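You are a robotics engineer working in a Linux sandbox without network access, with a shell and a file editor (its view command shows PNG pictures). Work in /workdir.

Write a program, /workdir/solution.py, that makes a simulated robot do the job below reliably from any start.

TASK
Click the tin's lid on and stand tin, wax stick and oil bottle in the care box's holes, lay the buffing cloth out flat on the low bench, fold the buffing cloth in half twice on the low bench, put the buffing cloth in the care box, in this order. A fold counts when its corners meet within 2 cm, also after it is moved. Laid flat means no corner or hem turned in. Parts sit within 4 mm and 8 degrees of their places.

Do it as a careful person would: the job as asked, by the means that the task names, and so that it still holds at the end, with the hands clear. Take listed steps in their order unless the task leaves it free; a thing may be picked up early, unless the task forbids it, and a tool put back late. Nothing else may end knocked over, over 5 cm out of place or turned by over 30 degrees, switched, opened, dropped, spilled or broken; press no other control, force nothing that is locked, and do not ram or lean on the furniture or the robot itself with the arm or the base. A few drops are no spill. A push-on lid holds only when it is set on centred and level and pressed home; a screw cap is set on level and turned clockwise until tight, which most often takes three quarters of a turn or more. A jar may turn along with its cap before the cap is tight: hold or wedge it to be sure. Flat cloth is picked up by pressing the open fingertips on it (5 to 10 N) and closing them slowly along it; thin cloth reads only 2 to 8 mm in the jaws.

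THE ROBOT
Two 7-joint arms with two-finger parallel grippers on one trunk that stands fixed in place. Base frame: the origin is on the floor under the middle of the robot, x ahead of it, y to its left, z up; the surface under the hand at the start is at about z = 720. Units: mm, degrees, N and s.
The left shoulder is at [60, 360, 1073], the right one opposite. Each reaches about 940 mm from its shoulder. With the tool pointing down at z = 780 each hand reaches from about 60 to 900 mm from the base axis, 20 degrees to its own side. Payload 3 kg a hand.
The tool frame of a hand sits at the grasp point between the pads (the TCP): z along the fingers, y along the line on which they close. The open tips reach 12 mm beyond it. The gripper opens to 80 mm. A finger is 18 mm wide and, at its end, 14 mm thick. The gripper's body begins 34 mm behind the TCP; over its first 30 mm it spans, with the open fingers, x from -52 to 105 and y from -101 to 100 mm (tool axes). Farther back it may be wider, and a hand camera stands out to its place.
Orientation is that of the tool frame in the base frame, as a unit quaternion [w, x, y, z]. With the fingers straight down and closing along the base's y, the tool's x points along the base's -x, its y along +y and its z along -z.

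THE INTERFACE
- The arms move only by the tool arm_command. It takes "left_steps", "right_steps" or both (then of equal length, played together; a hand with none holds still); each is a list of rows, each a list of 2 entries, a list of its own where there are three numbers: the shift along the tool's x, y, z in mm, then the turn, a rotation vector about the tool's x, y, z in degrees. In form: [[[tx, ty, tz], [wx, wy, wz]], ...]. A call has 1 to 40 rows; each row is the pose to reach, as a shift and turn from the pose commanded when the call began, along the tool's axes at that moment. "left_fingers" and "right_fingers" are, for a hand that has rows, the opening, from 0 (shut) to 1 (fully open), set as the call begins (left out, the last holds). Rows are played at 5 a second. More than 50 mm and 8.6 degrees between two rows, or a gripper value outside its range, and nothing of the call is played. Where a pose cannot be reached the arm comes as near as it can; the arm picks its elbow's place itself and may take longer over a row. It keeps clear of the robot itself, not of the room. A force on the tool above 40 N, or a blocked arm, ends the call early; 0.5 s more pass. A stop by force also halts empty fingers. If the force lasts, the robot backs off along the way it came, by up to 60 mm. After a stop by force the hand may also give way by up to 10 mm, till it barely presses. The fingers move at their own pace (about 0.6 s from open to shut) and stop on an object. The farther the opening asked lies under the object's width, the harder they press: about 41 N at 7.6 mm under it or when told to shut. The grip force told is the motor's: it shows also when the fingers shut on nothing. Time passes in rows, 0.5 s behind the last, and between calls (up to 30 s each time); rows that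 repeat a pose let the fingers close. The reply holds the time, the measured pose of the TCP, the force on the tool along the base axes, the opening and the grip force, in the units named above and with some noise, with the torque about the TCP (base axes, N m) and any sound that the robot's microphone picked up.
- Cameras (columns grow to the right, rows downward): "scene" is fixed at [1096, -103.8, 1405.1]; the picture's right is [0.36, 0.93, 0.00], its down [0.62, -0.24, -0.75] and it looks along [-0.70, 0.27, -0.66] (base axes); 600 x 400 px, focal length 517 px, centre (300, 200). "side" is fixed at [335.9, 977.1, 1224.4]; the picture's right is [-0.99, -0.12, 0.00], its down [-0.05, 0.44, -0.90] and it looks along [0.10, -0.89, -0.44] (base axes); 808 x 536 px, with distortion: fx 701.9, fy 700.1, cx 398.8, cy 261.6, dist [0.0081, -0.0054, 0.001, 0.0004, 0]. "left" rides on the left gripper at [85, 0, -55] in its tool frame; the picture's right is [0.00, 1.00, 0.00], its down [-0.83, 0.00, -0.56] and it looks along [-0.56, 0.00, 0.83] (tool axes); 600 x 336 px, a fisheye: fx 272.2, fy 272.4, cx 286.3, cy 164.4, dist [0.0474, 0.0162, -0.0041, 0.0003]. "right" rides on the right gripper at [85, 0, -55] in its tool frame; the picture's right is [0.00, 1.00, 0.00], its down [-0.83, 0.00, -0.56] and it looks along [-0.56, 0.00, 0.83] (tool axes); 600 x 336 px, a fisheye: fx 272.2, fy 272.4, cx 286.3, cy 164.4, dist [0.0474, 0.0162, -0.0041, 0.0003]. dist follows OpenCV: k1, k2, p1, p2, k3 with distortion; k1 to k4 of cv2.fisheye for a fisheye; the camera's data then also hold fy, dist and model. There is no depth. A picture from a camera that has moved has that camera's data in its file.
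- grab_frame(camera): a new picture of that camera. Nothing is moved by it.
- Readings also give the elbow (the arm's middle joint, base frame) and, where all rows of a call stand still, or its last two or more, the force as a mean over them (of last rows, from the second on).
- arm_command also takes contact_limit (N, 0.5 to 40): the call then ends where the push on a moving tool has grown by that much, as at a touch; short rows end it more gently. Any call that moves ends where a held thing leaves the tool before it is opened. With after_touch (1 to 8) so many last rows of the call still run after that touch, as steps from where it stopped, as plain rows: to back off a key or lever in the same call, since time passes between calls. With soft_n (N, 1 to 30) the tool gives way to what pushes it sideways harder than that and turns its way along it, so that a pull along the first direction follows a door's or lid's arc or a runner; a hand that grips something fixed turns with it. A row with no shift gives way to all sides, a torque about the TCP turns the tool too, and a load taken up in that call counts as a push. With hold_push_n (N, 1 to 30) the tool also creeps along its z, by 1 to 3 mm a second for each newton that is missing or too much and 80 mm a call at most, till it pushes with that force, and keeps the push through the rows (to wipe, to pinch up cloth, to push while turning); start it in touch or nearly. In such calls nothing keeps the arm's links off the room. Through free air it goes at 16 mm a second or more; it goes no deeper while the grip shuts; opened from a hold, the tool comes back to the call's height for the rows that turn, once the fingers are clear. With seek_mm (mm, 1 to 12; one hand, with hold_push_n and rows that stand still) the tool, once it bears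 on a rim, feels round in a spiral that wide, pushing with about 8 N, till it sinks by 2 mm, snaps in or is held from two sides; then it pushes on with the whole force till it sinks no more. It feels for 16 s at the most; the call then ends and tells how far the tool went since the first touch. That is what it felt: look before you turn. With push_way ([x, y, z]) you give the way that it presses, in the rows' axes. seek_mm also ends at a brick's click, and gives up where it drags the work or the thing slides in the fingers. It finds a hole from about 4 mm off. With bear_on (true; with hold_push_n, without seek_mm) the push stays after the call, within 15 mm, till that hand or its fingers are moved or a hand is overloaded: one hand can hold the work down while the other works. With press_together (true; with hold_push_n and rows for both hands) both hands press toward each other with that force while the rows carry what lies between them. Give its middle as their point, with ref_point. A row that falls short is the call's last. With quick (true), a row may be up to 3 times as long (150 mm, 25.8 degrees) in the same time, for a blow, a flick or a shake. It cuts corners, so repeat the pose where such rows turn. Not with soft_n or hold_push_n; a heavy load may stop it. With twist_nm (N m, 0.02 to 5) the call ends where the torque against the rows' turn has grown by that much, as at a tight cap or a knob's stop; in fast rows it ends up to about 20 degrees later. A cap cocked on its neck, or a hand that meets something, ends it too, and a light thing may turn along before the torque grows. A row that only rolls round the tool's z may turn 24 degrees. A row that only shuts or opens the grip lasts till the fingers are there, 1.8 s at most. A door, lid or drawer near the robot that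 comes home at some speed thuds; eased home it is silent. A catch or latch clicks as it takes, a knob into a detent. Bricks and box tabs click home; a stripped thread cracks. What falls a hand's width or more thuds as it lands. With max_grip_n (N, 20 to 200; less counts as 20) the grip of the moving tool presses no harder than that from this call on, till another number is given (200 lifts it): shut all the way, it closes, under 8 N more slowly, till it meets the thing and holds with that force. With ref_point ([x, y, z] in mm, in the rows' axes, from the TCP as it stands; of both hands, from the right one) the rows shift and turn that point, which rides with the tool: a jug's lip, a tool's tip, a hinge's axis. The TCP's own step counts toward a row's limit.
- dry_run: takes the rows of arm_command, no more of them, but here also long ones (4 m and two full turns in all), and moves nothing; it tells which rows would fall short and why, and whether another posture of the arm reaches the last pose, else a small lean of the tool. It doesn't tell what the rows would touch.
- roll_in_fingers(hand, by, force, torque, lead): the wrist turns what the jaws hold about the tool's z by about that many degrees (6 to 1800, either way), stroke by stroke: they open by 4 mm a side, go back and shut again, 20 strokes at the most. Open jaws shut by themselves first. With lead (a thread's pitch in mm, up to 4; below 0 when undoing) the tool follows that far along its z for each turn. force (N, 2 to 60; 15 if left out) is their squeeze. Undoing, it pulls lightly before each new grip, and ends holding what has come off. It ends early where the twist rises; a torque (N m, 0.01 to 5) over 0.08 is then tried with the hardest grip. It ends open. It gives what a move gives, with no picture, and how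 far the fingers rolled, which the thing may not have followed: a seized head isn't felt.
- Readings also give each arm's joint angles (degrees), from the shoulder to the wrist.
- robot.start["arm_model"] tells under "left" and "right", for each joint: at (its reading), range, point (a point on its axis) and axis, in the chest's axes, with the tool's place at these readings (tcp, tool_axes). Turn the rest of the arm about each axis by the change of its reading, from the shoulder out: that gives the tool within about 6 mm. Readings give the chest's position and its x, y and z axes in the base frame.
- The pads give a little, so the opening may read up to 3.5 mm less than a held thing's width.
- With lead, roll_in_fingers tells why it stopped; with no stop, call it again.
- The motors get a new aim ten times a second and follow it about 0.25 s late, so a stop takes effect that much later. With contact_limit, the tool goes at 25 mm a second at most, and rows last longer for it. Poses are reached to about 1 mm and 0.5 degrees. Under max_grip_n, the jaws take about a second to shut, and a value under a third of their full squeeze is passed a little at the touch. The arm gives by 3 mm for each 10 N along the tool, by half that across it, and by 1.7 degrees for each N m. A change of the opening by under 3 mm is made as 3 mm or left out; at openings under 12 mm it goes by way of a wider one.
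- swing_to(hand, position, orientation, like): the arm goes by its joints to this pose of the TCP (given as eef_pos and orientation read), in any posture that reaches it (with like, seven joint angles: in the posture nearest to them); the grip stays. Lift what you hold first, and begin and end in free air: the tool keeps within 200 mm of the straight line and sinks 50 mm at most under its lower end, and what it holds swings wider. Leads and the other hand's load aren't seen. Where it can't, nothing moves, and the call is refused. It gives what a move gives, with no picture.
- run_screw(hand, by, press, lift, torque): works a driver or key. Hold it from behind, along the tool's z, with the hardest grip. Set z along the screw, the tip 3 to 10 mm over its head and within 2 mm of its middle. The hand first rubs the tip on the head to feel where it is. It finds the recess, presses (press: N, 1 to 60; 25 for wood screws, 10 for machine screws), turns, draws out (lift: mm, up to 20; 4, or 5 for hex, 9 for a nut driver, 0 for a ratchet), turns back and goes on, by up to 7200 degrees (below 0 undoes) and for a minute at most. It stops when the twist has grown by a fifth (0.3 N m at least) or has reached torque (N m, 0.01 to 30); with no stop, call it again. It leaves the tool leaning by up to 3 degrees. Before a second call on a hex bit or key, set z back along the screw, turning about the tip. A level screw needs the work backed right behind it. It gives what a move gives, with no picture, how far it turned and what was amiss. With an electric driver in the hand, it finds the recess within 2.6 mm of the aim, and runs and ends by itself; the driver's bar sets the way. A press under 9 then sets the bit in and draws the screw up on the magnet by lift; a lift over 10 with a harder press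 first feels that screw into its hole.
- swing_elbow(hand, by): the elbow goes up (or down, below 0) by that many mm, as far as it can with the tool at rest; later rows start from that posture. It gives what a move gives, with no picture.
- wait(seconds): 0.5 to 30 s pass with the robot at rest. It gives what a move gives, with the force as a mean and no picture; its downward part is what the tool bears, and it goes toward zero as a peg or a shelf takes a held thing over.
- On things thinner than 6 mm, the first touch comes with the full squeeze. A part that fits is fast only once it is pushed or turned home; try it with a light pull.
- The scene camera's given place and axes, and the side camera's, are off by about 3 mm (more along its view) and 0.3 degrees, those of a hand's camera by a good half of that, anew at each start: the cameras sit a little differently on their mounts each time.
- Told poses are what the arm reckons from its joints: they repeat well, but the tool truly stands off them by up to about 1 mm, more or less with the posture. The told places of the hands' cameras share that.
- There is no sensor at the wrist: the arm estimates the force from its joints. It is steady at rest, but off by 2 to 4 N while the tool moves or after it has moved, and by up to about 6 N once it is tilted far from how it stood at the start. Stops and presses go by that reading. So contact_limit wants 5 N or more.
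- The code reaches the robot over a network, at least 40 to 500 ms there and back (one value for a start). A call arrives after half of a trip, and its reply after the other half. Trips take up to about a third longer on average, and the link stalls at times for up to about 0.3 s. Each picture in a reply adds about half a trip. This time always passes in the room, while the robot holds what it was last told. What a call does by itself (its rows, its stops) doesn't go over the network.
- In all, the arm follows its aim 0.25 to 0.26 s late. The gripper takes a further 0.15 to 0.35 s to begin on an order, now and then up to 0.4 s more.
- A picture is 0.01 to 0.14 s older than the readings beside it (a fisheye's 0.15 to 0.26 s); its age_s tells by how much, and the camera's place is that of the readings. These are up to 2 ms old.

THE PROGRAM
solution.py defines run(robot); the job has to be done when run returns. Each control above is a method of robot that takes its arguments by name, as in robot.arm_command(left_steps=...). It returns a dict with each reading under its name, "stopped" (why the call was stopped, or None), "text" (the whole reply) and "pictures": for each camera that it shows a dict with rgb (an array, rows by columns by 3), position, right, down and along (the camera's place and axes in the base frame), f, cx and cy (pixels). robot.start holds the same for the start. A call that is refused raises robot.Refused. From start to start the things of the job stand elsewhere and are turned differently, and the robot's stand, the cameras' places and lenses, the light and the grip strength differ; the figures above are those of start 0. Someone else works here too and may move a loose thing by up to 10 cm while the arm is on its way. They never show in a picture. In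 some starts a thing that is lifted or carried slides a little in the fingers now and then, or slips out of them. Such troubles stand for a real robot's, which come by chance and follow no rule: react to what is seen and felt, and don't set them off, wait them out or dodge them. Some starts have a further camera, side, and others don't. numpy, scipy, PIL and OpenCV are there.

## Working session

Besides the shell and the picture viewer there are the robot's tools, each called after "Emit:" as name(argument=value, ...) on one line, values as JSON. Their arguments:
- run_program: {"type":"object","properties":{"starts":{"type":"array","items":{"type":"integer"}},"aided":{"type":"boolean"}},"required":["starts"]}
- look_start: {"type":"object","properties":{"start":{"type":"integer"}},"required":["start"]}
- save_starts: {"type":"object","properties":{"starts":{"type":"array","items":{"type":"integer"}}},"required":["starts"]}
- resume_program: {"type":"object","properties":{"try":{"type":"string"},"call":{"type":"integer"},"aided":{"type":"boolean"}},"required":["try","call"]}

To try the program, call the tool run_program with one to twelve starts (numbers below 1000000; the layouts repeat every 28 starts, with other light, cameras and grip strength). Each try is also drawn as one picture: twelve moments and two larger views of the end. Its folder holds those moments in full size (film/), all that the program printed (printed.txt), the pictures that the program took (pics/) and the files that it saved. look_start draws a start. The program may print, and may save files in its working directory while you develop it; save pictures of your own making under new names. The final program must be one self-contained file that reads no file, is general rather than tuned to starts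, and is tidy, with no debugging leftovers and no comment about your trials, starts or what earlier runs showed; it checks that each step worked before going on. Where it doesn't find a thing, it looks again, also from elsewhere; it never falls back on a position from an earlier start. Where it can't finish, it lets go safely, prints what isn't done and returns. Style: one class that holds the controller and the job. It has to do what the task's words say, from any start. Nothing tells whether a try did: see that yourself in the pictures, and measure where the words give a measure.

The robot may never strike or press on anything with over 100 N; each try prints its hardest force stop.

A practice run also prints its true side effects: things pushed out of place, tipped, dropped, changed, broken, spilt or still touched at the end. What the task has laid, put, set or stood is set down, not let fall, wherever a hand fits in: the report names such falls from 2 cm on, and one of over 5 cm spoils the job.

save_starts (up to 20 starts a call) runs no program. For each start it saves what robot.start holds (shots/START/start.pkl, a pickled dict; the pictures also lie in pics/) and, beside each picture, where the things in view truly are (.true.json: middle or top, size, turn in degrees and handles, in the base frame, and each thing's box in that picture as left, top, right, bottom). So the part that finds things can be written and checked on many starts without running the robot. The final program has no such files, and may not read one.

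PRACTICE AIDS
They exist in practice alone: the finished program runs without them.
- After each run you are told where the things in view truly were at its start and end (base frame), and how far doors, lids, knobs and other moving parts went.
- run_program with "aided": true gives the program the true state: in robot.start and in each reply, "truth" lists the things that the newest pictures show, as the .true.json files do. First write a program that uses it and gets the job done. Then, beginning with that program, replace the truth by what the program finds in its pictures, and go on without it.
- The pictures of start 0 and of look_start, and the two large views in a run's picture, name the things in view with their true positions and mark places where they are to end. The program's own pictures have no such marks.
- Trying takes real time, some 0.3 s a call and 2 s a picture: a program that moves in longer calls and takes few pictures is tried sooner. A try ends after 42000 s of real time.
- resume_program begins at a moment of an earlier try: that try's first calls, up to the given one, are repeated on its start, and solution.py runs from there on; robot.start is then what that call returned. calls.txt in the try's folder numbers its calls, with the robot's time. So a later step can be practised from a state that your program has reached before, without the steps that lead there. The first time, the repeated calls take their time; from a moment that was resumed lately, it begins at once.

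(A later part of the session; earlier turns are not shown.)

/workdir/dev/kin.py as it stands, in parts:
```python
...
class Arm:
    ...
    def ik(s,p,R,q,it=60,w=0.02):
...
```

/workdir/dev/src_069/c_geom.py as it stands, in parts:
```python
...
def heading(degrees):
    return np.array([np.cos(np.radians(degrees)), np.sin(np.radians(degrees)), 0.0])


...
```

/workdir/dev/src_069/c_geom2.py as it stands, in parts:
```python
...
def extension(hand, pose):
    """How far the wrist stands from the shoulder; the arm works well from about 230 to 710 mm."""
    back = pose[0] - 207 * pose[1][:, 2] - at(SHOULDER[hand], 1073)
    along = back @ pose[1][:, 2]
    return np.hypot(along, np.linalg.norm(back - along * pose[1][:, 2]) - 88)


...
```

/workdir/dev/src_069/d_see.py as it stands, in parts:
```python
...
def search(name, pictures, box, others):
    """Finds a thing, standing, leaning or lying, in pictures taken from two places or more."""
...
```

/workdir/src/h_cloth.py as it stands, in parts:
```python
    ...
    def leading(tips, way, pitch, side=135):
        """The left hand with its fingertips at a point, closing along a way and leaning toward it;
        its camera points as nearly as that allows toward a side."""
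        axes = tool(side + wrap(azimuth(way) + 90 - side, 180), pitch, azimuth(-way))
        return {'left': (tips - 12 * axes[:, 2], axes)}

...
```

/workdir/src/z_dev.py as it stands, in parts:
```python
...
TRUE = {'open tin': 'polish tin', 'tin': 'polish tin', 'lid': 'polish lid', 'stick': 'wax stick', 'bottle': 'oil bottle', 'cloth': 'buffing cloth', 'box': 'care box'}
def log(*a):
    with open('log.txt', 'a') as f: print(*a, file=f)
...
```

```bash
cd /workdir; cat dev/state.py | head -30; cat dev/t_pack.py | head -40; sed -n 40,70p dev/kin.py; for s in 230 239 241 234; do grep -m1 -B3 '== folded 350' runs/072_start$s/log.txt | cut -c1-150 | tail -4; done; grep -m2 -E '^    (far|end) ' runs/072_start{230,239,241,234}/log.txt | cut -c1-170
```

```text
"""Writes dev/known.py: what the program knew in earlier tries, for resumed experiments."""
import re,sys,glob,pickle,numpy as np
K={}
for d in sorted(glob.glob('/workdir/runs/*_start*')):
    if int(d.split('/')[-1][:3])<11: continue
    try: L=open(d+'/log.txt').read()
    except OSError: continue
    b=re.findall(r'^box \[(.*?)\] (\S+) camera \[(.*?)\]',L,re.M)
    if not b: continue
    white={}
    for f in sorted(glob.glob(d+'/p*.pkl')):
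        x=pickle.load(open(f,'rb')); h='left' if np.linalg.norm(np.array(x['pic']['position'])-x['last']['left_eef_pos'])<115 else 'right'
        white[h]=np.round(x['white'],4).tolist()
        if len(white)==2: break
    K[int(d.split('start')[1])]=dict(box=[float(v) for v in b[-1][0].split()],yaw=float(b[-1][1]),cam=np.sum([[float(v) for v in e[2].split()] for e in b],0).round(2).tolist(),white=white)
open('/workdir/dev/known.py','w').write('\nKNOWN = '+repr(K)+'''
def resumed(robot):
    import os, re
    s = int(re.search(r'start(\\d+)', os.getcwd()).group(1)); k = KNOWN[s]
    job = CareBoxJob.__new__(CareBoxJob)
    job.robot, job.reading = robot, robot.start
    if 'left_eef_pos' not in robot.start: job.reading = robot.wait(seconds=0.5)
    job.aim = {h: job.pose(h) for h in SHOULDER}
    job.white = {h: np.array(k['white'].get(h, k['white']['left']), np.float32) for h in SHOULDER}
    job.camera_error = {'left': np.array(k['cam']), 'right': np.zeros(2)}
    job.box = SimpleNamespace(middle=np.array(k['box']), axes=turn(UP, k['yaw'])); job.bench = at(job.box.middle, BENCH)
    job.things = {n: SimpleNamespace(middle=job.seat(n), axes=job.box.axes) for n in HOLES}
    job.load, job.sounds, job.lid_on = None, '', True
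    DEV.cloth = 1
    return job, s
import sys; sys.path.insert(0,'dev'); sys.path.insert(0,'.')
from kin import L, Rr
import solution as S, numpy as np
J=S.CareBoxJob; way=np.array([1.,0,0]); UP=S.UP
def segd(a,b,c,d):
    t=np.linspace(0,1,12)[:,None]; return np.linalg.norm((a+t*(b-a))[:,None]-(c+t*(d-c))[None],axis=2).min()
for bx,by in ((500,-180),(450,-180),(500,-130),(500,-80),(500,-30),(450,-30),(500,20),(450,20)):
    m=np.array([535.,by+385,725]); job=J.__new__(J); far=0
    if job.splay_for(m,way) is None:
        far=next(d for d in range(30,200,10) if job.splay_for(m-(d-30)*way,way) is not None); m=m-far*way
    sp=job.splay_for(m,way); mid=m+19*way+5*UP
    legs=[{'left':S.raised(J.abreast(m,340,way,0,0)['left'],200),'right':S.raised(J.abreast(m,240,way,0,sp)['right'],160)},J.abreast(m+15*way+90*UP,140,way,0,sp),J.abreast(mid,140,way,4,sp),J.abreast(mid+21*way,140,way,4,sp)]
    legs+=[J.abreast(mid+o*way+h*UP,140,way,r,sp) for o,h,r in ((25,35,5),(50,110,15),(60,200,25))]
    legs+=[J.abreast(S.at(mid+60*way,1010),140,way,25,sp)]+[J.abreast(np.array([bx+x,by-42.,z]),140,way,r,sp) for x,z,r in S.DRAW]
    legs+=[J.abreast(np.array([bx-73,by-42.,z]),140,way,0,sp) for z in (763,935)]
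    ext={h:[round(S.extension(h,l[h])) for l in legs] for h in ('left','right')}
    q={}; gap=1e9; worst=0
    for h,A in (('left',L),('right',Rr)):
        p=legs[0][h]; reach=S.azimuth(p[0][:2]-S.SHOULDER[h]); roll=S.twist(h,*p)[1]-180-reach; sg=1 if h=='right' else -1
        q[h]=A.ik(*p,[sg*reach,20,0,110,0,60,-sg*roll])[0]
    for l in legs[1:]:
        P={}
        for h,A in (('left',L),('right',Rr)):
            q[h]=A.move(q[h],*l[h],verbose=False); f=A.fk(q[h]); worst=max(worst,np.linalg.norm(f[0]-l[h][0])); P[h]=f[2]
        gap=min(gap,min(segd(P['left'][i],P['left'][i+1],P['right'][k],P['right'][k+1]) for i in (3,4,5) for k in (3,4,5)))
    print((bx,by),'far',far,'splay',sp,'ext L',min(ext['left']),max(ext['left']),'R',min(ext['right']),max(ext['right']),'worst %.1f gap %.0f'%(worst,gap),q['left'].round().astype(int),q['right'].round().astype(int))
        for t in np.arange(1,n+1)/n:
            q,e,a=s.ik(p0+(p-p0)*t,R0@Rot.from_rotvec(rv*t).as_matrix(),q,it=25); worst=max(worst,e+a*3); zmin=min(zmin,s.fk(q)[2][3:,2].min())
        P=s.fk(q)[2]
        if verbose: print(name,'q',q.round().astype(int),'err %.1f %.1f worst %.1f'%(e,a,worst),'elbow',P[3].round(),'wrist',P[4].round(),'zmin %.0f'%zmin,'marg %.0f'%min((q-s.lim[:,0]).min(),(s.lim[:,1]-q).min()))
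        return q
def frame(z,x):
    z=np.array(z,float); z/=np.linalg.norm(z); x=np.array(x,float); x-=z*(x@z); x/=np.linalg.norm(x)
    return np.column_stack([x,np.cross(z,x),z])
L=Arm('left');Rr=Arm('right')
if __name__=='__main__':
    print(L.fk([4.8, 29.5, 1.3, 139.5, -3.4, 10.8, 9.4])[0], Rr.fk([49.4, 20.5, 5.3, 124.8, -3.3, 34.8, 57.1])[0])
    def hz(az,el=0): return [np.cos(np.radians(az))*np.cos(np.radians(el)),np.sin(np.radians(az))*np.cos(np.radians(el)),np.sin(np.radians(el))]
    for az in (30,45,60,90):
      for nm,x in (('camup',[0,0,1]),('camdown',[0,0,-1])):
        q=Rr.move(Rr.q0,[500,200,1000],frame(hz(az),x),name=f'R az{az} {nm}')
        q=Rr.move(q,[500,200,1450],frame(hz(az),x),name=f'   high')
    for az in (-10,-45,-60,-90):
      for nm,x in (('camup',[0,0,1]),('camdown',[0,0,-1])):
        q=L.move(L.q0,[600,100,1000],frame(hz(az),x),name=f'L az{az} {nm}')
  #217 l t=422.6 rt=1656 n=18  at [ 523.  188. 1045.] err [ 0.7 -0.2  0.5] 0.1 F [ 1.  1. -0.] op 79.9 J [38, 2, -8, 120, -29, 78, -48]  
  #218 picture left overlook 
     cloth [[350, 351, 722], [349, 342, 721], [697, 342, 721], [703, 349, 726]] top 735.0 open 0.5
  == folded 350.0 [173. 350. 170. 360.] stray 4 TRUE open 0.50 top 735 sides [9, 348, 10, 353] diag [347, 354] z [2, 1, 1, 6]
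  #215 l t=468.2 rt=1707 n=18  at [ 523.  139. 1046.] err [1.3 1.1 1.6] 0.4 F [ 0.  1. -1.] op 80.0 J [41, 7, -5, 114, -27, 82, -46]  
  #216 picture left overlook 
     cloth [[349, 299, 722], [348, 289, 721], [697, 287, 721], [702, 298, 725]] top 737.0 open 0.5
  == folded 350.0 [173. 351. 171. 362.] stray 4 TRUE open 0.50 top 737 sides [10, 349, 13, 353] diag [348, 354] z [2, 1, 1, 5]
  #207 l t=359.0 rt=1402 n=18  at [ 520.  138. 1045.] err [-1.5 -0.8  0.4] 0.2 F [-0.  2.  1.] op 80.0 J [16, 7, 21, 114, -30, 83, -43]  
  #208 picture left overlook 
     cloth [[346, 300, 721], [345, 289, 721], [693, 288, 721], [700, 299, 726]] top 736.0 open 0.5
  == folded 350.0 [173. 352. 172. 363.] stray 3 TRUE open 0.50 top 736 sides [11, 348, 14, 354] diag [347, 355] z [1, 1, 1, 6]
  #189 l t=318.0 rt=1275 n=18  at [ 524.  137. 1046.] err [1.5 1.  1.2] 0.1 F [ 0.  3. -2.] op 80.0 J [16, 8, 21, 113, -29, 83, -43]  
  #190 picture left overlook 
     cloth [[346, 294, 722], [346, 288, 721], [701, 289, 721], [699, 293, 728]] top 733.0 open 0.51
  == folded 350.0 [175. 352. 173. 361.] stray 3 TRUE open 0.51 top 733 sides [6, 355, 8, 353] diag [355, 353] z [2, 1, 1, 8]
runs/072_start230/log.txt:    far [702. 347. 722.] [702. 346. 723.] [[350, 351, 722], [349, 342, 721], [697, 342, 721], [703, 349, 726]]
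runs/072_start230/log.txt:    end [351. 349. 723.] edge [349. 261. 723.] [[350, 351, 722], [349, 342, 721], [697, 342, 721], [703, 349, 726]]
runs/072_start239/log.txt:    far [700. 298. 722.] [700. 297. 723.] [[349, 299, 722], [348, 289, 721], [697, 287, 721], [702, 298, 725]]
runs/072_start239/log.txt:    end [347. 297. 723.] edge [346. 209. 723.] [[349, 299, 722], [348, 289, 721], [697, 287, 721], [702, 298, 725]]
runs/072_start241/log.txt:    far [699. 299. 722.] [699. 298. 723.] [[346, 300, 721], [345, 289, 721], [693, 288, 721], [700, 299, 726]]
runs/072_start241/log.txt:    end [347. 300. 723.] edge [345. 212. 723.] [[346, 300, 721], [345, 289, 721], [693, 288, 721], [700, 299, 726]]
runs/072_start234/log.txt:    far [699. 290. 722.] [698. 291. 723.] [[346, 294, 722], [346, 288, 721], [701, 289, 721], [699, 293, 728]]
runs/072_start234/log.txt:    end [346. 292. 723.] edge [346. 204. 723.] [[346, 294, 722], [346, 288, 721], [701, 289, 721], [699, 293, 728]]
```

```bash
cd /workdir; cat src/[a-y]_*.py src/z_dev.py > dev/cur.py; cd dev; python - <<'E'
from cur import *
from kin import Arm
J=CareBoxJob
a=Arm('left'); print(a.lim.tolist())
for p in ([358,316,818],[358,366,817],[347,311,817],[358,280,800],[358,255,800],[372,280,800],[385,360,800],[395,360,800],[395,360,740],[405,360,820]):
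    pose=(np.array(p,float), J.leading(np.array(p,float),heading(0),-5)['left'][1])
    q,e,r=a.ik(*pose,[20,20,0,150,0,10,-60],150)
    print(p, round(extension('left',pose)), np.round(q), round(e,1))
E
```

```text
[[-164.0, 164.0], [-99.0, 99.0], [-164.0, 164.0], [6.0, 174.0], [-164.0, 164.0], [-33.0, 179.0], [-209.0, 119.0]]
[358, 316, 818] 204 [ 91.  -3. -95. 172. -48.   4. -48.] 0.1
[358, 366, 817] 201 [  84.   -4. -100.  172.  -50.    3.  -56.] 0.1
[347, 311, 817] 194 [ 87.  -4. -93. 172. -57.   4. -39.] 0.1
[358, 280, 800] 217 [ 32.   5. -18. 173.  -9.  -3. -68.] 0.1
[358, 255, 800] 224 [ 37.   6. -19. 172.  -9.  -2. -63.] 0.0
[372, 280, 800] 229 [ 26.   6. -13. 171.  -9.  -2. -68.] 0.0
[385, 360, 800] 232 [ -2.   6.  -1. 171.  -9.  -2. -83.] 0.0
[395, 360, 800] 241 [ -2.   7.   0. 169.  -8.  -1. -84.] 0.0
[395, 360, 740] 266 [  3.  24.  -6. 164. -11. -13. -81.] 0.0
[405, 360, 820] 245 [ -0.   3.   0. 168.  -0.   4. -90.] 0.0
```

```bash
cd /workdir; cat > dev/f1bad.py <<'E'
import sys,re,numpy as np
for d in sys.argv[1:]:
    L=open(d+'/log.txt').read().split('\n')
    for i,l in enumerate(L):
        if '== folded 350' in l and 'cloth [[' in L[i-1]:
            K=np.array(eval(re.search(r'cloth (\[\[.*\]\])',L[i-1]).group(1)),float)
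            j=max(k for k in range(i) if '== flat' in L[k])
            K0=np.array(eval(re.search(r'cloth (\[\[.*\]\])',[x for x in L[:j] if 'cloth [[' in x][-1]).group(1)),float)
            far=K0[:,0]>K0[:,0].mean(); left=K0[:,1]>K0[:,1].mean()
            idx={('B' if far[k] else 'T')+('f' if left[k] else 'n'):k for k in range(4)}
            td={}
            for x in L[max(0,j-90):j]:
                m=re.search(r'tidy .* short (\S+) TRUE K(\d) short (\S+) z (\S+)',x)
                if m: td.setdefault(int(m.group(2)),[]).append(m.group(1))
            dn=(K[idx['Bn']]-K[idx['Tn']]).astype(int); df=(K[idx['Bf']]-K[idx['Tf']]).astype(int)
            print(d[-3:],'B-T near',dn.tolist(),'far',df.tolist(),'y Tn,Tf',K[idx['Tn'],1].astype(int),K[idx['Tf'],1].astype(int),'z0',{k:int(K0[v,2]-720) for k,v in idx.items()},'short',{k:td.get(v,[])[-2:] for k,v in idx.items()})
E
python dev/f1bad.py runs/072_* | sed -e "s/'//g; s/, /,/g; s/: /:/g"
```

```text
225 B-T near [-2,-6,-5] far [-1,-8,-1] y Tn,Tf 396 396 z0 {Tf:1,Tn:5,Bn:1,Bf:3} short {Tf:[2.1],Tn:[0.5],Bn:[2.9],Bf:[8.0,-1.0]}
225 B-T near [-3,-6,-5] far [-4,-7,-5] y Tn,Tf 395 396 z0 {Tf:1,Tn:4,Bn:1,Bf:9} short {Tf:[1.9],Tn:[2.7],Bn:[0.0],Bf:[3.9]}
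227 B-T near [0,-2,-2] far [-3,-8,-7] y Tn,Tf 445 443 z0 {Tn:1,Bn:2,Bf:1,Tf:6} short {Tn:[-0.3],Bn:[1.9],Bf:[3.6],Tf:[3.2]}
227 B-T near [-5,-11,-2] far [-6,-7,0] y Tn,Tf 448 447 z0 {Tf:1,Tn:2,Bn:4,Bf:2} short {Tf:[0.3],Tn:[1.5],Bn:[-3.4],Bf:[6.3,3.1]}
228 B-T near [-5,-8,-4] far [-19,-19,0] y Tn,Tf 397 395 z0 {Tf:1,Tn:3,Bn:4,Bf:9} short {Tf:[1.4],Tn:[1.9],Bn:[1.5],Bf:[8.7,1.5]}
230 B-T near [-1,-9,-1] far [-6,-7,-5] y Tn,Tf 351 349 z0 {Tn:1,Bn:1,Bf:1,Tf:5} short {Tn:[-1.1],Bn:[-1.1],Bf:[1.9],Tf:[1.5]}
230 B-T near [11,-21,0] far [-7,-9,0] y Tn,Tf 349 345 z0 {Tn:1,Tf:1,Bf:1,Bn:13} short {Tn:[-0.3],Tf:[2.7],Bf:[4.6],Bn:[2.6]}
230 B-T near [-1,-7,-1] far [-5,-9,-3] y Tn,Tf 348 348 z0 {Bf:1,Bn:2,Tn:1,Tf:3} short {Bf:[3.6],Bn:[2.0],Tn:[1.5],Tf:[1.9]}
232 B-T near [1,-11,-1] far [-2,-11,-2] y Tn,Tf 439 448 z0 {Tn:1,Bn:1,Bf:1,Tf:2} short {Tn:[1.2],Bn:[-2.8],Bf:[2.6],Tf:[0.8]}
234 B-T near [0,-6,-1] far [2,-4,-7] y Tn,Tf 294 293 z0 {Tn:1,Bn:9,Bf:1,Tf:6} short {Tn:[0.9],Bn:[0.9],Bf:[-1.0],Tf:[2.1]}
234 B-T near [0,-11,-4] far [-6,-18,-3] y Tn,Tf 294 295 z0 {Bf:1,Tf:5,Tn:1,Bn:11} short {Bf:[4.4],Tf:[0.9],Tn:[-0.3],Bn:[4.7]}
235 B-T near [6,-1,-3] far [1,-4,-5] y Tn,Tf 343 344 z0 {Bf:1,Tf:5,Tn:2,Bn:2} short {Bf:[2.1],Tf:[-1.9],Tn:[2.3],Bn:[2.8]}
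235 B-T near [0,-6,-3] far [-16,-21,0] y Tn,Tf 348 348 z0 {Bn:1,Bf:7,Tf:2,Tn:2} short {Bn:[0.4],Bf:[3.5],Tf:[-1.1],Tn:[0.1]}
238 B-T near [1,-9,-1] far [-6,-14,0] y Tn,Tf 398 399 z0 {Tn:1,Bn:5,Bf:1,Tf:1} short {Tn:[0.9],Bn:[1.6],Bf:[1.8],Tf:[1.3]}
238 B-T near [-7,-7,-2] far [-5,-4,-3] y Tn,Tf 397 395 z0 {Bn:10,Tn:1,Tf:3,Bf:1} short {Bn:[0.1],Tn:[3.4],Tf:[2.8],Bf:[3.7]}
238 B-T near [1,-3,-4] far [1,-5,-9] y Tn,Tf 395 392 z0 {Tn:5,Tf:7,Bf:3,Bn:1} short {Tn:[0.8],Tf:[4.9],Bf:[4.3],Bn:[-1.3]}
239 B-T near [-1,-10,-1] far [-5,-11,-4] y Tn,Tf 299 298 z0 {Tn:1,Bn:1,Bf:1,Tf:4} short {Tn:[-1.0],Bn:[-0.5],Bf:[3.2],Tf:[2.1]}
241 B-T near [-1,-11,0] far [-7,-11,-5] y Tn,Tf 300 299 z0 {Tn:1,Bn:4,Bf:1,Tf:5} short {Tn:[3.8],Bn:[-1.9],Bf:[3.5],Tf:[1.7]}
241 B-T near [-8,-7,-5] far [-8,-31,-3] y Tn,Tf 298 292 z0 {Bn:1,Bf:14,Tf:1,Tn:5} short {Bn:[-0.9],Bf:[-0.3],Tf:[1.6],Tn:[3.0]}
244 B-T near [4,-30,0] far [1,-11,-1] y Tn,Tf 440 446 z0 {Bn:16,Tn:1,Tf:1,Bf:1} short {Bn:[3.8],Tn:[1.3],Tf:[0.6],Bf:[4.6]}
244 B-T near [-1,-4,-4] far [1,-7,0] y Tn,Tf 447 448 z0 {Bf:14,Bn:3,Tn:2,Tf:1} short {Bf:[-0.0],Bn:[-4.0],Tn:[2.2],Tf:[1.0]}
247 B-T near [1,-14,0] far [-9,-14,0] y Tn,Tf 398 397 z0 {Tn:1,Bn:3,Bf:1,Tf:1} short {Tn:[0.9],Bn:[-2.8],Bf:[2.9],Tf:[2.1]}
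```

```bash
cd /workdir; cat > dev/unc.py <<'E'
import sys,re
for d in sys.argv[1:]:
    L=[l for l in open(d+'/log.txt').read().split('\n') if re.match(r'\s+(tidy|uncurl)|ERROR',l)]
    out=[]
    for i,l in enumerate(L):
        if 'uncurl' in l:
            f=lambda x:(lambda m:'%s/%s/z%s'%(m.group(2),m.group(3),m.group(4)) if m else '-')(re.search(r'tidy \[ ?(\S+).* short (\S+) TRUE K\d short (\S+) z (\S+)',x))
            x=re.search(r'\[ ?(\d+)',L[i-1]).group(1)
            out.append('x%s %s op%s > %s'%(x,f(L[i-1]),l.split()[-1],f(L[i+1]) if float(l.split()[-1])>.7 else ''))
    print(d[-3:],' | '.join(out))
E
python dev/unc.py runs/072_*; cat dev/story.sh; for d in runs/072_*; do echo "${d: -3} $(grep -E 'sheet area|== flat|ERROR' $d/log.txt | sed -E "s/.*sheet area ([0-9.]+).*stray [0-9]+ \[(.*)\] .*TRUE.*/\2\1/; s/.*sheet area ([0-9.]+).*stray [0-9]+ \[(.*)\].*/\2\1/; s/ERROR no neigh.*/NN/; s/ERROR an arm.*/short/; s/ERROR stopped.*/stop/; s/ERROR.*/E/; s/  == flat/FLAT/" | tr -d "'" | uniq | head -60 | paste -sd' ' | sed 's/0\././g')"; done
```

```text
225 x355 11.6/20/z1 op0.0 >  | x353 10.9/19/z1 op0.0 >  | x682 8.0/13/z10 op1.3 > -1.0/-3/z3 | x343 6.4/3/z1 op0.0 >  | x356 13.6/21/z1 op0.0 >  | x694 6.6/6/z1 op1.8 > 9.5/9/z1 | x694 9.5/9/z1 op1.8 > 9.6/10/z1 | x363 11.5/18/z1 op0.0 >  | x416 9.0/10/z10 op0.5 >  | x423 8.9/14/z1 op1.8 > 10.0/8/z1 | x423 10.0/8/z1 op1.8 > 11.3/10/z1 | x355 13.1/20/z1 op1.8 > 12.2/11/z1 | x355 12.2/11/z1 op1.8 > 12.9/13/z1 | x347 11.8/11/z1 op1.8 > 12.1/11/z1 | x347 12.1/11/z1 op1.8 > 12.0/11/z1 | x412 8.4/10/z10 op0.8 > -0.0/-1/z3
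227 x660 6.3/4/z6 op1.1 > 3.1/2/z2 | x329 9.1/19/z1 op1.9 > 9.9/10/z1 | x329 9.9/10/z1 op1.9 > 10.5/10/z1 | x322 11.6/11/z1 op1.9 > 11.6/11/z1 | x322 11.6/11/z1 op1.9 > 10.7/9/z1 | x343 11.4/18/z1 op1.9 > 19.2/27/z1 | x343 19.2/27/z1 op1.9 > -
228 x430 14.1/28/z1 op2.4 > 21.8/32/z1 | x430 21.8/32/z1 op2.4 > 24.6/35/z1 | x665 19.6/28/z24 op1.8 > 11.9/14/z21 | x665 11.9/14/z21 op1.8 > 7.5/7/z13 | x329 11.8/22/z1 op0.0 >  | x329 11.4/20/z1 op0.0 >  | x697 8.7/13/z13 op1.5 > 1.5/1/z9 | x411 18.6/29/z10 op2.4 > 24.0/35/z5
230 x442 11.2/20/z13 op2.0 > 7.9/7/z9 | x442 7.9/7/z9 op1.7 > 0.7/-0/z6
232 x344 9.7/11/z1 op1.8 > 13.2/13/z1 | x344 13.2/13/z1 op1.8 > 12.4/12/z1 | x272 10.0/8/z4 op1.4 > -
234 
235 x743 12.7/23/z1 op0.0 >  | x447 10.4/17/z11 op1.8 > 7.4/6/z8 | x447 7.4/6/z8 op1.2 > 3.8/2/z3 | x383 12.8/20/z1 op1.9 > 8.4/8/z1 | x383 8.4/8/z1 op2.0 > 9.7/9/z1 | x378 10.1/9/z1 op1.9 > 9.2/9/z1 | x378 9.2/9/z1 op1.9 > 10.6/11/z1
238 x683 11.6/22/z1 op0.0 >  | x410 11.2/16/z10 op1.9 > 6.1/5/z9 | x410 6.1/5/z9 op1.9 > 7.9/6/z8
239 
241 x434 16.9/16/z30 op1.9 > 3.2/2/z15
244 x422 20.5/40/z8 op2.0 > 11.6/21/z10 | x422 11.6/21/z10 op1.7 > 8.2/7/z12
247 
#!/bin/bash
for d in "$@"; do echo "== $d $(head -1 $d/log.txt | cut -c9-)"; grep -E "sheet|ERROR|apex|FATAL|  == " $d/log.txt | sed -e 's/TRUE open/T/' -e 's/  sheet area/ s/' -e 's/ top [0-9]*//' -e 's/ diag.*\] z/ z/' | cut -c1-140; done
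225 .22 NN E .43 out.79 in.95 smooth1.00 blunt1.00 out.72 in.92 smooth1.01 sharp1.02 FLAT short .50 out.77 in.95 smooth1.01 sharp1.01 out.76 in.96 smooth1.01 blunt1.02 out.81 out.76 in.97 smooth1.02 blunt1.03 out.82 in.96 smooth1.03 sharp1.03 FLAT short .51 E .19
227 E stop E .28 out.75 in.96 smooth1.02 sharp1.02 FLAT short .51 NN .24 out.78 in.97 smooth1.03 sharp1.03 FLAT short .51 NN .28 out.55 out.69 in.95 smooth1.00 blunt1.02 out.77 in.95 smooth.94 sharp.94 out.70 in.89 out.63
228 .25 NN short .34 NN short .39 out.64 out.74 out.70 in.92 smooth1.00 blunt1.01 out.88 in.95 smooth1.01 blunt1.01 out.72 in.96 smooth1.03 sharp1.02 FLAT short .50 NN .30 out.73 out.78 out.80 stop out.81 stop out.81 stop out.81 stop out.81 stop out.81 stop out.81 stop out.81 stop out.81 stop out.81 stop out.81 stop out.81 stop out.81 stop out.81 stop out.81 stop out.81 stop
230 .25 out.87 in.97 smooth1.01 sharp1.01 FLAT E .26 out.74 in.93 smooth1.00 sharp1.00 FLAT .27 out.80 in.96 smooth1.01 sharp1.01 FLAT E .25 NN short .35 out.35
232 .17 NN .31 out.75 in.96 smooth1.01 sharp1.01 FLAT short .51 out.48 NN .28 out.45 stop .35 out.37 out.30 out.76 in.91 smooth.96 short E smooth.96
234 .26 out.75 in.96 smooth1.02 sharp1.02 FLAT E .25 NN short .34 out.43 out.87 in.96 smooth1.01 sharp1.01 FLAT short .14 NN .33 out.86 in.92 smooth.98 stop smooth.98 stop smooth.98 stop smooth.98 stop smooth.98 stop smooth.98 stop smooth.98 stop smooth.98 stop smooth.98 stop smooth.98 stop smooth.98 stop smooth.98 stop smooth.98 stop smooth.98 stop smooth.98 stop smooth.98 stop smooth.98 stop smooth.98 stop smooth.98
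235 .18 out.48 out.78 in.98 smooth1.01 blunt1.01 out.85 in.96 smooth1.01 sharp1.01 FLAT stop .48 out.47 out.78 in.97 smooth1.00 blunt1.00 out.75 in.97 smooth1.01 sharp1.02 FLAT stop .28 NN short .36 E .35
238 E .21 out.81 in.98 smooth1.01 sharp1.01 FLAT short .50 NN short .30 out.78 in.94 smooth1.01 sharp1.01 FLAT E .25 stop .29 E .29 E .30 out.85 in.92 smooth1.00 blunt1.00 out.80 in.96 smooth1.01 sharp1.01 FLAT short .51 out.28 NN short
239 .26 out.89 in.97 smooth1.01 sharp1.01 FLAT short
241 E .28 out.80 in.95 smooth1.01 sharp1.01 FLAT short .12 out.34 NN short .27 out.75 in.93 smooth.97 sharp.97 out.76 in.96 smooth1.02 sharp1.02 FLAT short .15 out.90 in.92 smooth.96 stop smooth.96 stop smooth.96 stop smooth.96 stop smooth.96 stop smooth.96 stop smooth.96 stop smooth.96 stop smooth.96 stop smooth.96 stop smooth.96 stop smooth.96 stop smooth.96
244 stop .20 NN .38 out.75 in.83 out.61 in.94 smooth1.02 sharp1.02 FLAT short .50 NN .16 out.78 in.99 smooth1.03 sharp1.03 FLAT short .52 short E .17 NN .36 out.60 E out.60 E out.60 out.71 out.61 in.90
247 .24 out.76 in.97 smooth1.01 sharp1.01 FLAT short .51 out.32 NN .30 out.78 in.89 out.73 stop out.73 stop out.73 stop out.73 stop out.73 stop out.73 stop out.73 stop out.73 stop out.73 stop out.73 stop out.73 stop out.73 stop out.73 stop out.73 stop out.73 stop out.73 stop out.73 stop out.73 stop out.73 stop out.73 stop out.73 stop out.73 stop out.73 stop out.73
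```

```bash
cd /workdir; for s in 234 241; do grep -m1 -B4 -A3 '== hanging' runs/072_start$s/log.txt | grep -v 'cloth \[' | cut -c1-330; done; grep -m1 -A3 '== hanging' runs/072_start239/log.txt | cut -c1-200;  grep -m1 -A6 '== down' runs/072_start239/log.txt | cut -c1-160
```

```text
  #493 l t=864.0 rt=4411 n=18  at [ 584. -158. 1020.] err [ 0.6 -1.3 -1.3] 0.4 F [-0.  2.  1.] op 5.1 J [43, 28, 5, 92, -29, 46, -24]  
  #493 r t=864.0 rt=4411 n=18  at [ 582. -290. 1021.] err [-0.8 -0.1 -0.2] 0.4 F [ 1. -1.  0.] op 6.7 J [55, -11, -49, 143, -30, 21, -59]  
  #494 picture left put_in_box 
  == hanging [5.1, 6.7] TRUE spread 31 / 41 [[0, 0, 140], [3, 14, 140], [21, 13, 143], [28, 14, 167]] top 1032
  #495 l t=866.5 rt=4444 n=23  at [ 583. -158.  902.] err [185.9  -1.1 139.3] 25.1 F [-0.  1.  0.] op 5.1 J [45, 37, 2, 94, -35, 36, -17]  {'left hand out of reach, approached as far as the arm can': 'row 7 (row 7: the arm would meet the other arm; short by 11.0 mm and 0.0 degrees)'}
  #495 r t=866.5 rt=4444 n=23  at [ 583. -290.  892.] err [ 1.854e+02 -1.000e-01  1.294e+02] 25.0 F [ 1. -1. -1.] op 6.7 J [34, 12, -24, 147, 6, -2, -84]  {'left hand out of reach, approached as far as the arm can': 'row 7 (row 7: the arm would meet the other arm; short by 11.0 mm and 0.0 degrees)'}
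ERROR an arm fell short
  #247 l t=426.5 rt=1704 n=18  at [ 635. -155. 1021.] err [ 1.2  0.9 -0.1] 0.1 F [-0. -2. -2.] op 4.7 J [45, 34, 0, 82, -23, 48, -32]  
  #247 r t=426.5 rt=1704 n=18  at [ 633. -287. 1019.] err [-0.2 -0.5 -1.6] 0.1 F [-2.  4.  1.] op 4.6 J [47, 0, -40, 135, -8, 20, -76]  
  #248 picture left put_in_box 
  == hanging [4.7, 4.6] TRUE spread 14 / 29 [[0, 0, 141], [1, 3, 162], [-11, 3, 136], [-4, 13, 141]] top 1036
  #249 l t=429.4 rt=1730 n=23  at [ 635. -155.  940.] err [187.4   1.1 177.3] 25.0 F [-1. -2. -2.] op 4.7 J [32, 41, 15, 84, -40, 44, -21]  {'left hand out of reach, approached as far as the arm can': 'row 5 (row 5: the arm would meet the other arm; short by 10.0 mm and 0.0 degrees)'}
  #249 r t=429.4 rt=1730 n=23  at [ 633. -286.  928.] err [185.8  -0.4 164.9] 25.1 F [-2.  5. -0.] op 4.6 J [38, 13, -28, 137, 13, 6, -91]  {'left hand out of reach, approached as far as the arm can': 'row 5 (row 5: the arm would meet the other arm; short by 10.0 mm and 0.0 degrees)'}
ERROR an arm fell short
  == hanging [7.4, 7.0] TRUE spread 35 / 39 [[0, 0, 167], [20, 29, 181], [-7, 22, 154], [-1, 33, 158]] top 1038
  #270 l t=575.9 rt=2316 n=23  at [ 398. -154.  764.] err [ 1.7 -0.4  0.6] 0.2 F [0. 1. 1.] op 7.0 J [33, 43, 23, 110, -29, 33, -15]  
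  #270 r t=575.9 rt=2316 n=23  at [ 396. -290.  765.] err [-0.1  0.1  1.7] 0.2 F [ 0. -2.  8.] op 7.4 J [10, 16, 0, 163, -7, 1, -73]  
  #271 picture left put_in_box 
  == down TRUE spread 15 / 16 [[0, 0, 27], [-15, 3, 30], [-4, -2, 24], [-1, 5, 26]] top 783
  #272 l t=583.8 rt=2410 n=2  at [ 398. -154.  764.] err [ 1.7 -0.5  0.6] 0.2 F [-0.  1.  1.] op 24.0 J [33, 43, 23, 110, -29, 33, -15]  
  #272 r t=583.8 rt=2410 n=2  at [ 397. -289.  767.] err [0.1 0.4 3.7] 0.2 F [ 0. -0. -1.] op 24.3 J [9, 16, 1, 163, -7, 1, -73]  
  #273 l t=585.6 rt=2434 n=4  at [ 378. -153.  775.] err [ 1.9 -0.   0.2] 0.2 F [ 1.  0. -0.] op 24.0 J [34, 40, 24, 113, -28, 33, -13]  
  #273 r t=585.6 rt=2434 n=4  at [ 377. -290.  774.] err [ 0.6 -1.1 -4.3] 0.2 F [ 2. -2. -1.] op 24.3 J [10, 12, 1, 167, -7, 1, -73]  
  #274 l t=587.2 rt=2458 n=3  at [ 378. -153.  836.] err [ 2.  -0.   0.5] 0.4 F [-0.  0. -1.] op 24.0 J [31, 33, 28, 115, -24, 38, -16]  
  #274 r t=587.2 rt=2458 n=3  at [ 377. -290.  835.] err [-0.1  0.9  0.4] 0.2 F [ 1. -2. -1.] op 24.3 J [4, -4, 9, 170, 3, 14, -80]  
```

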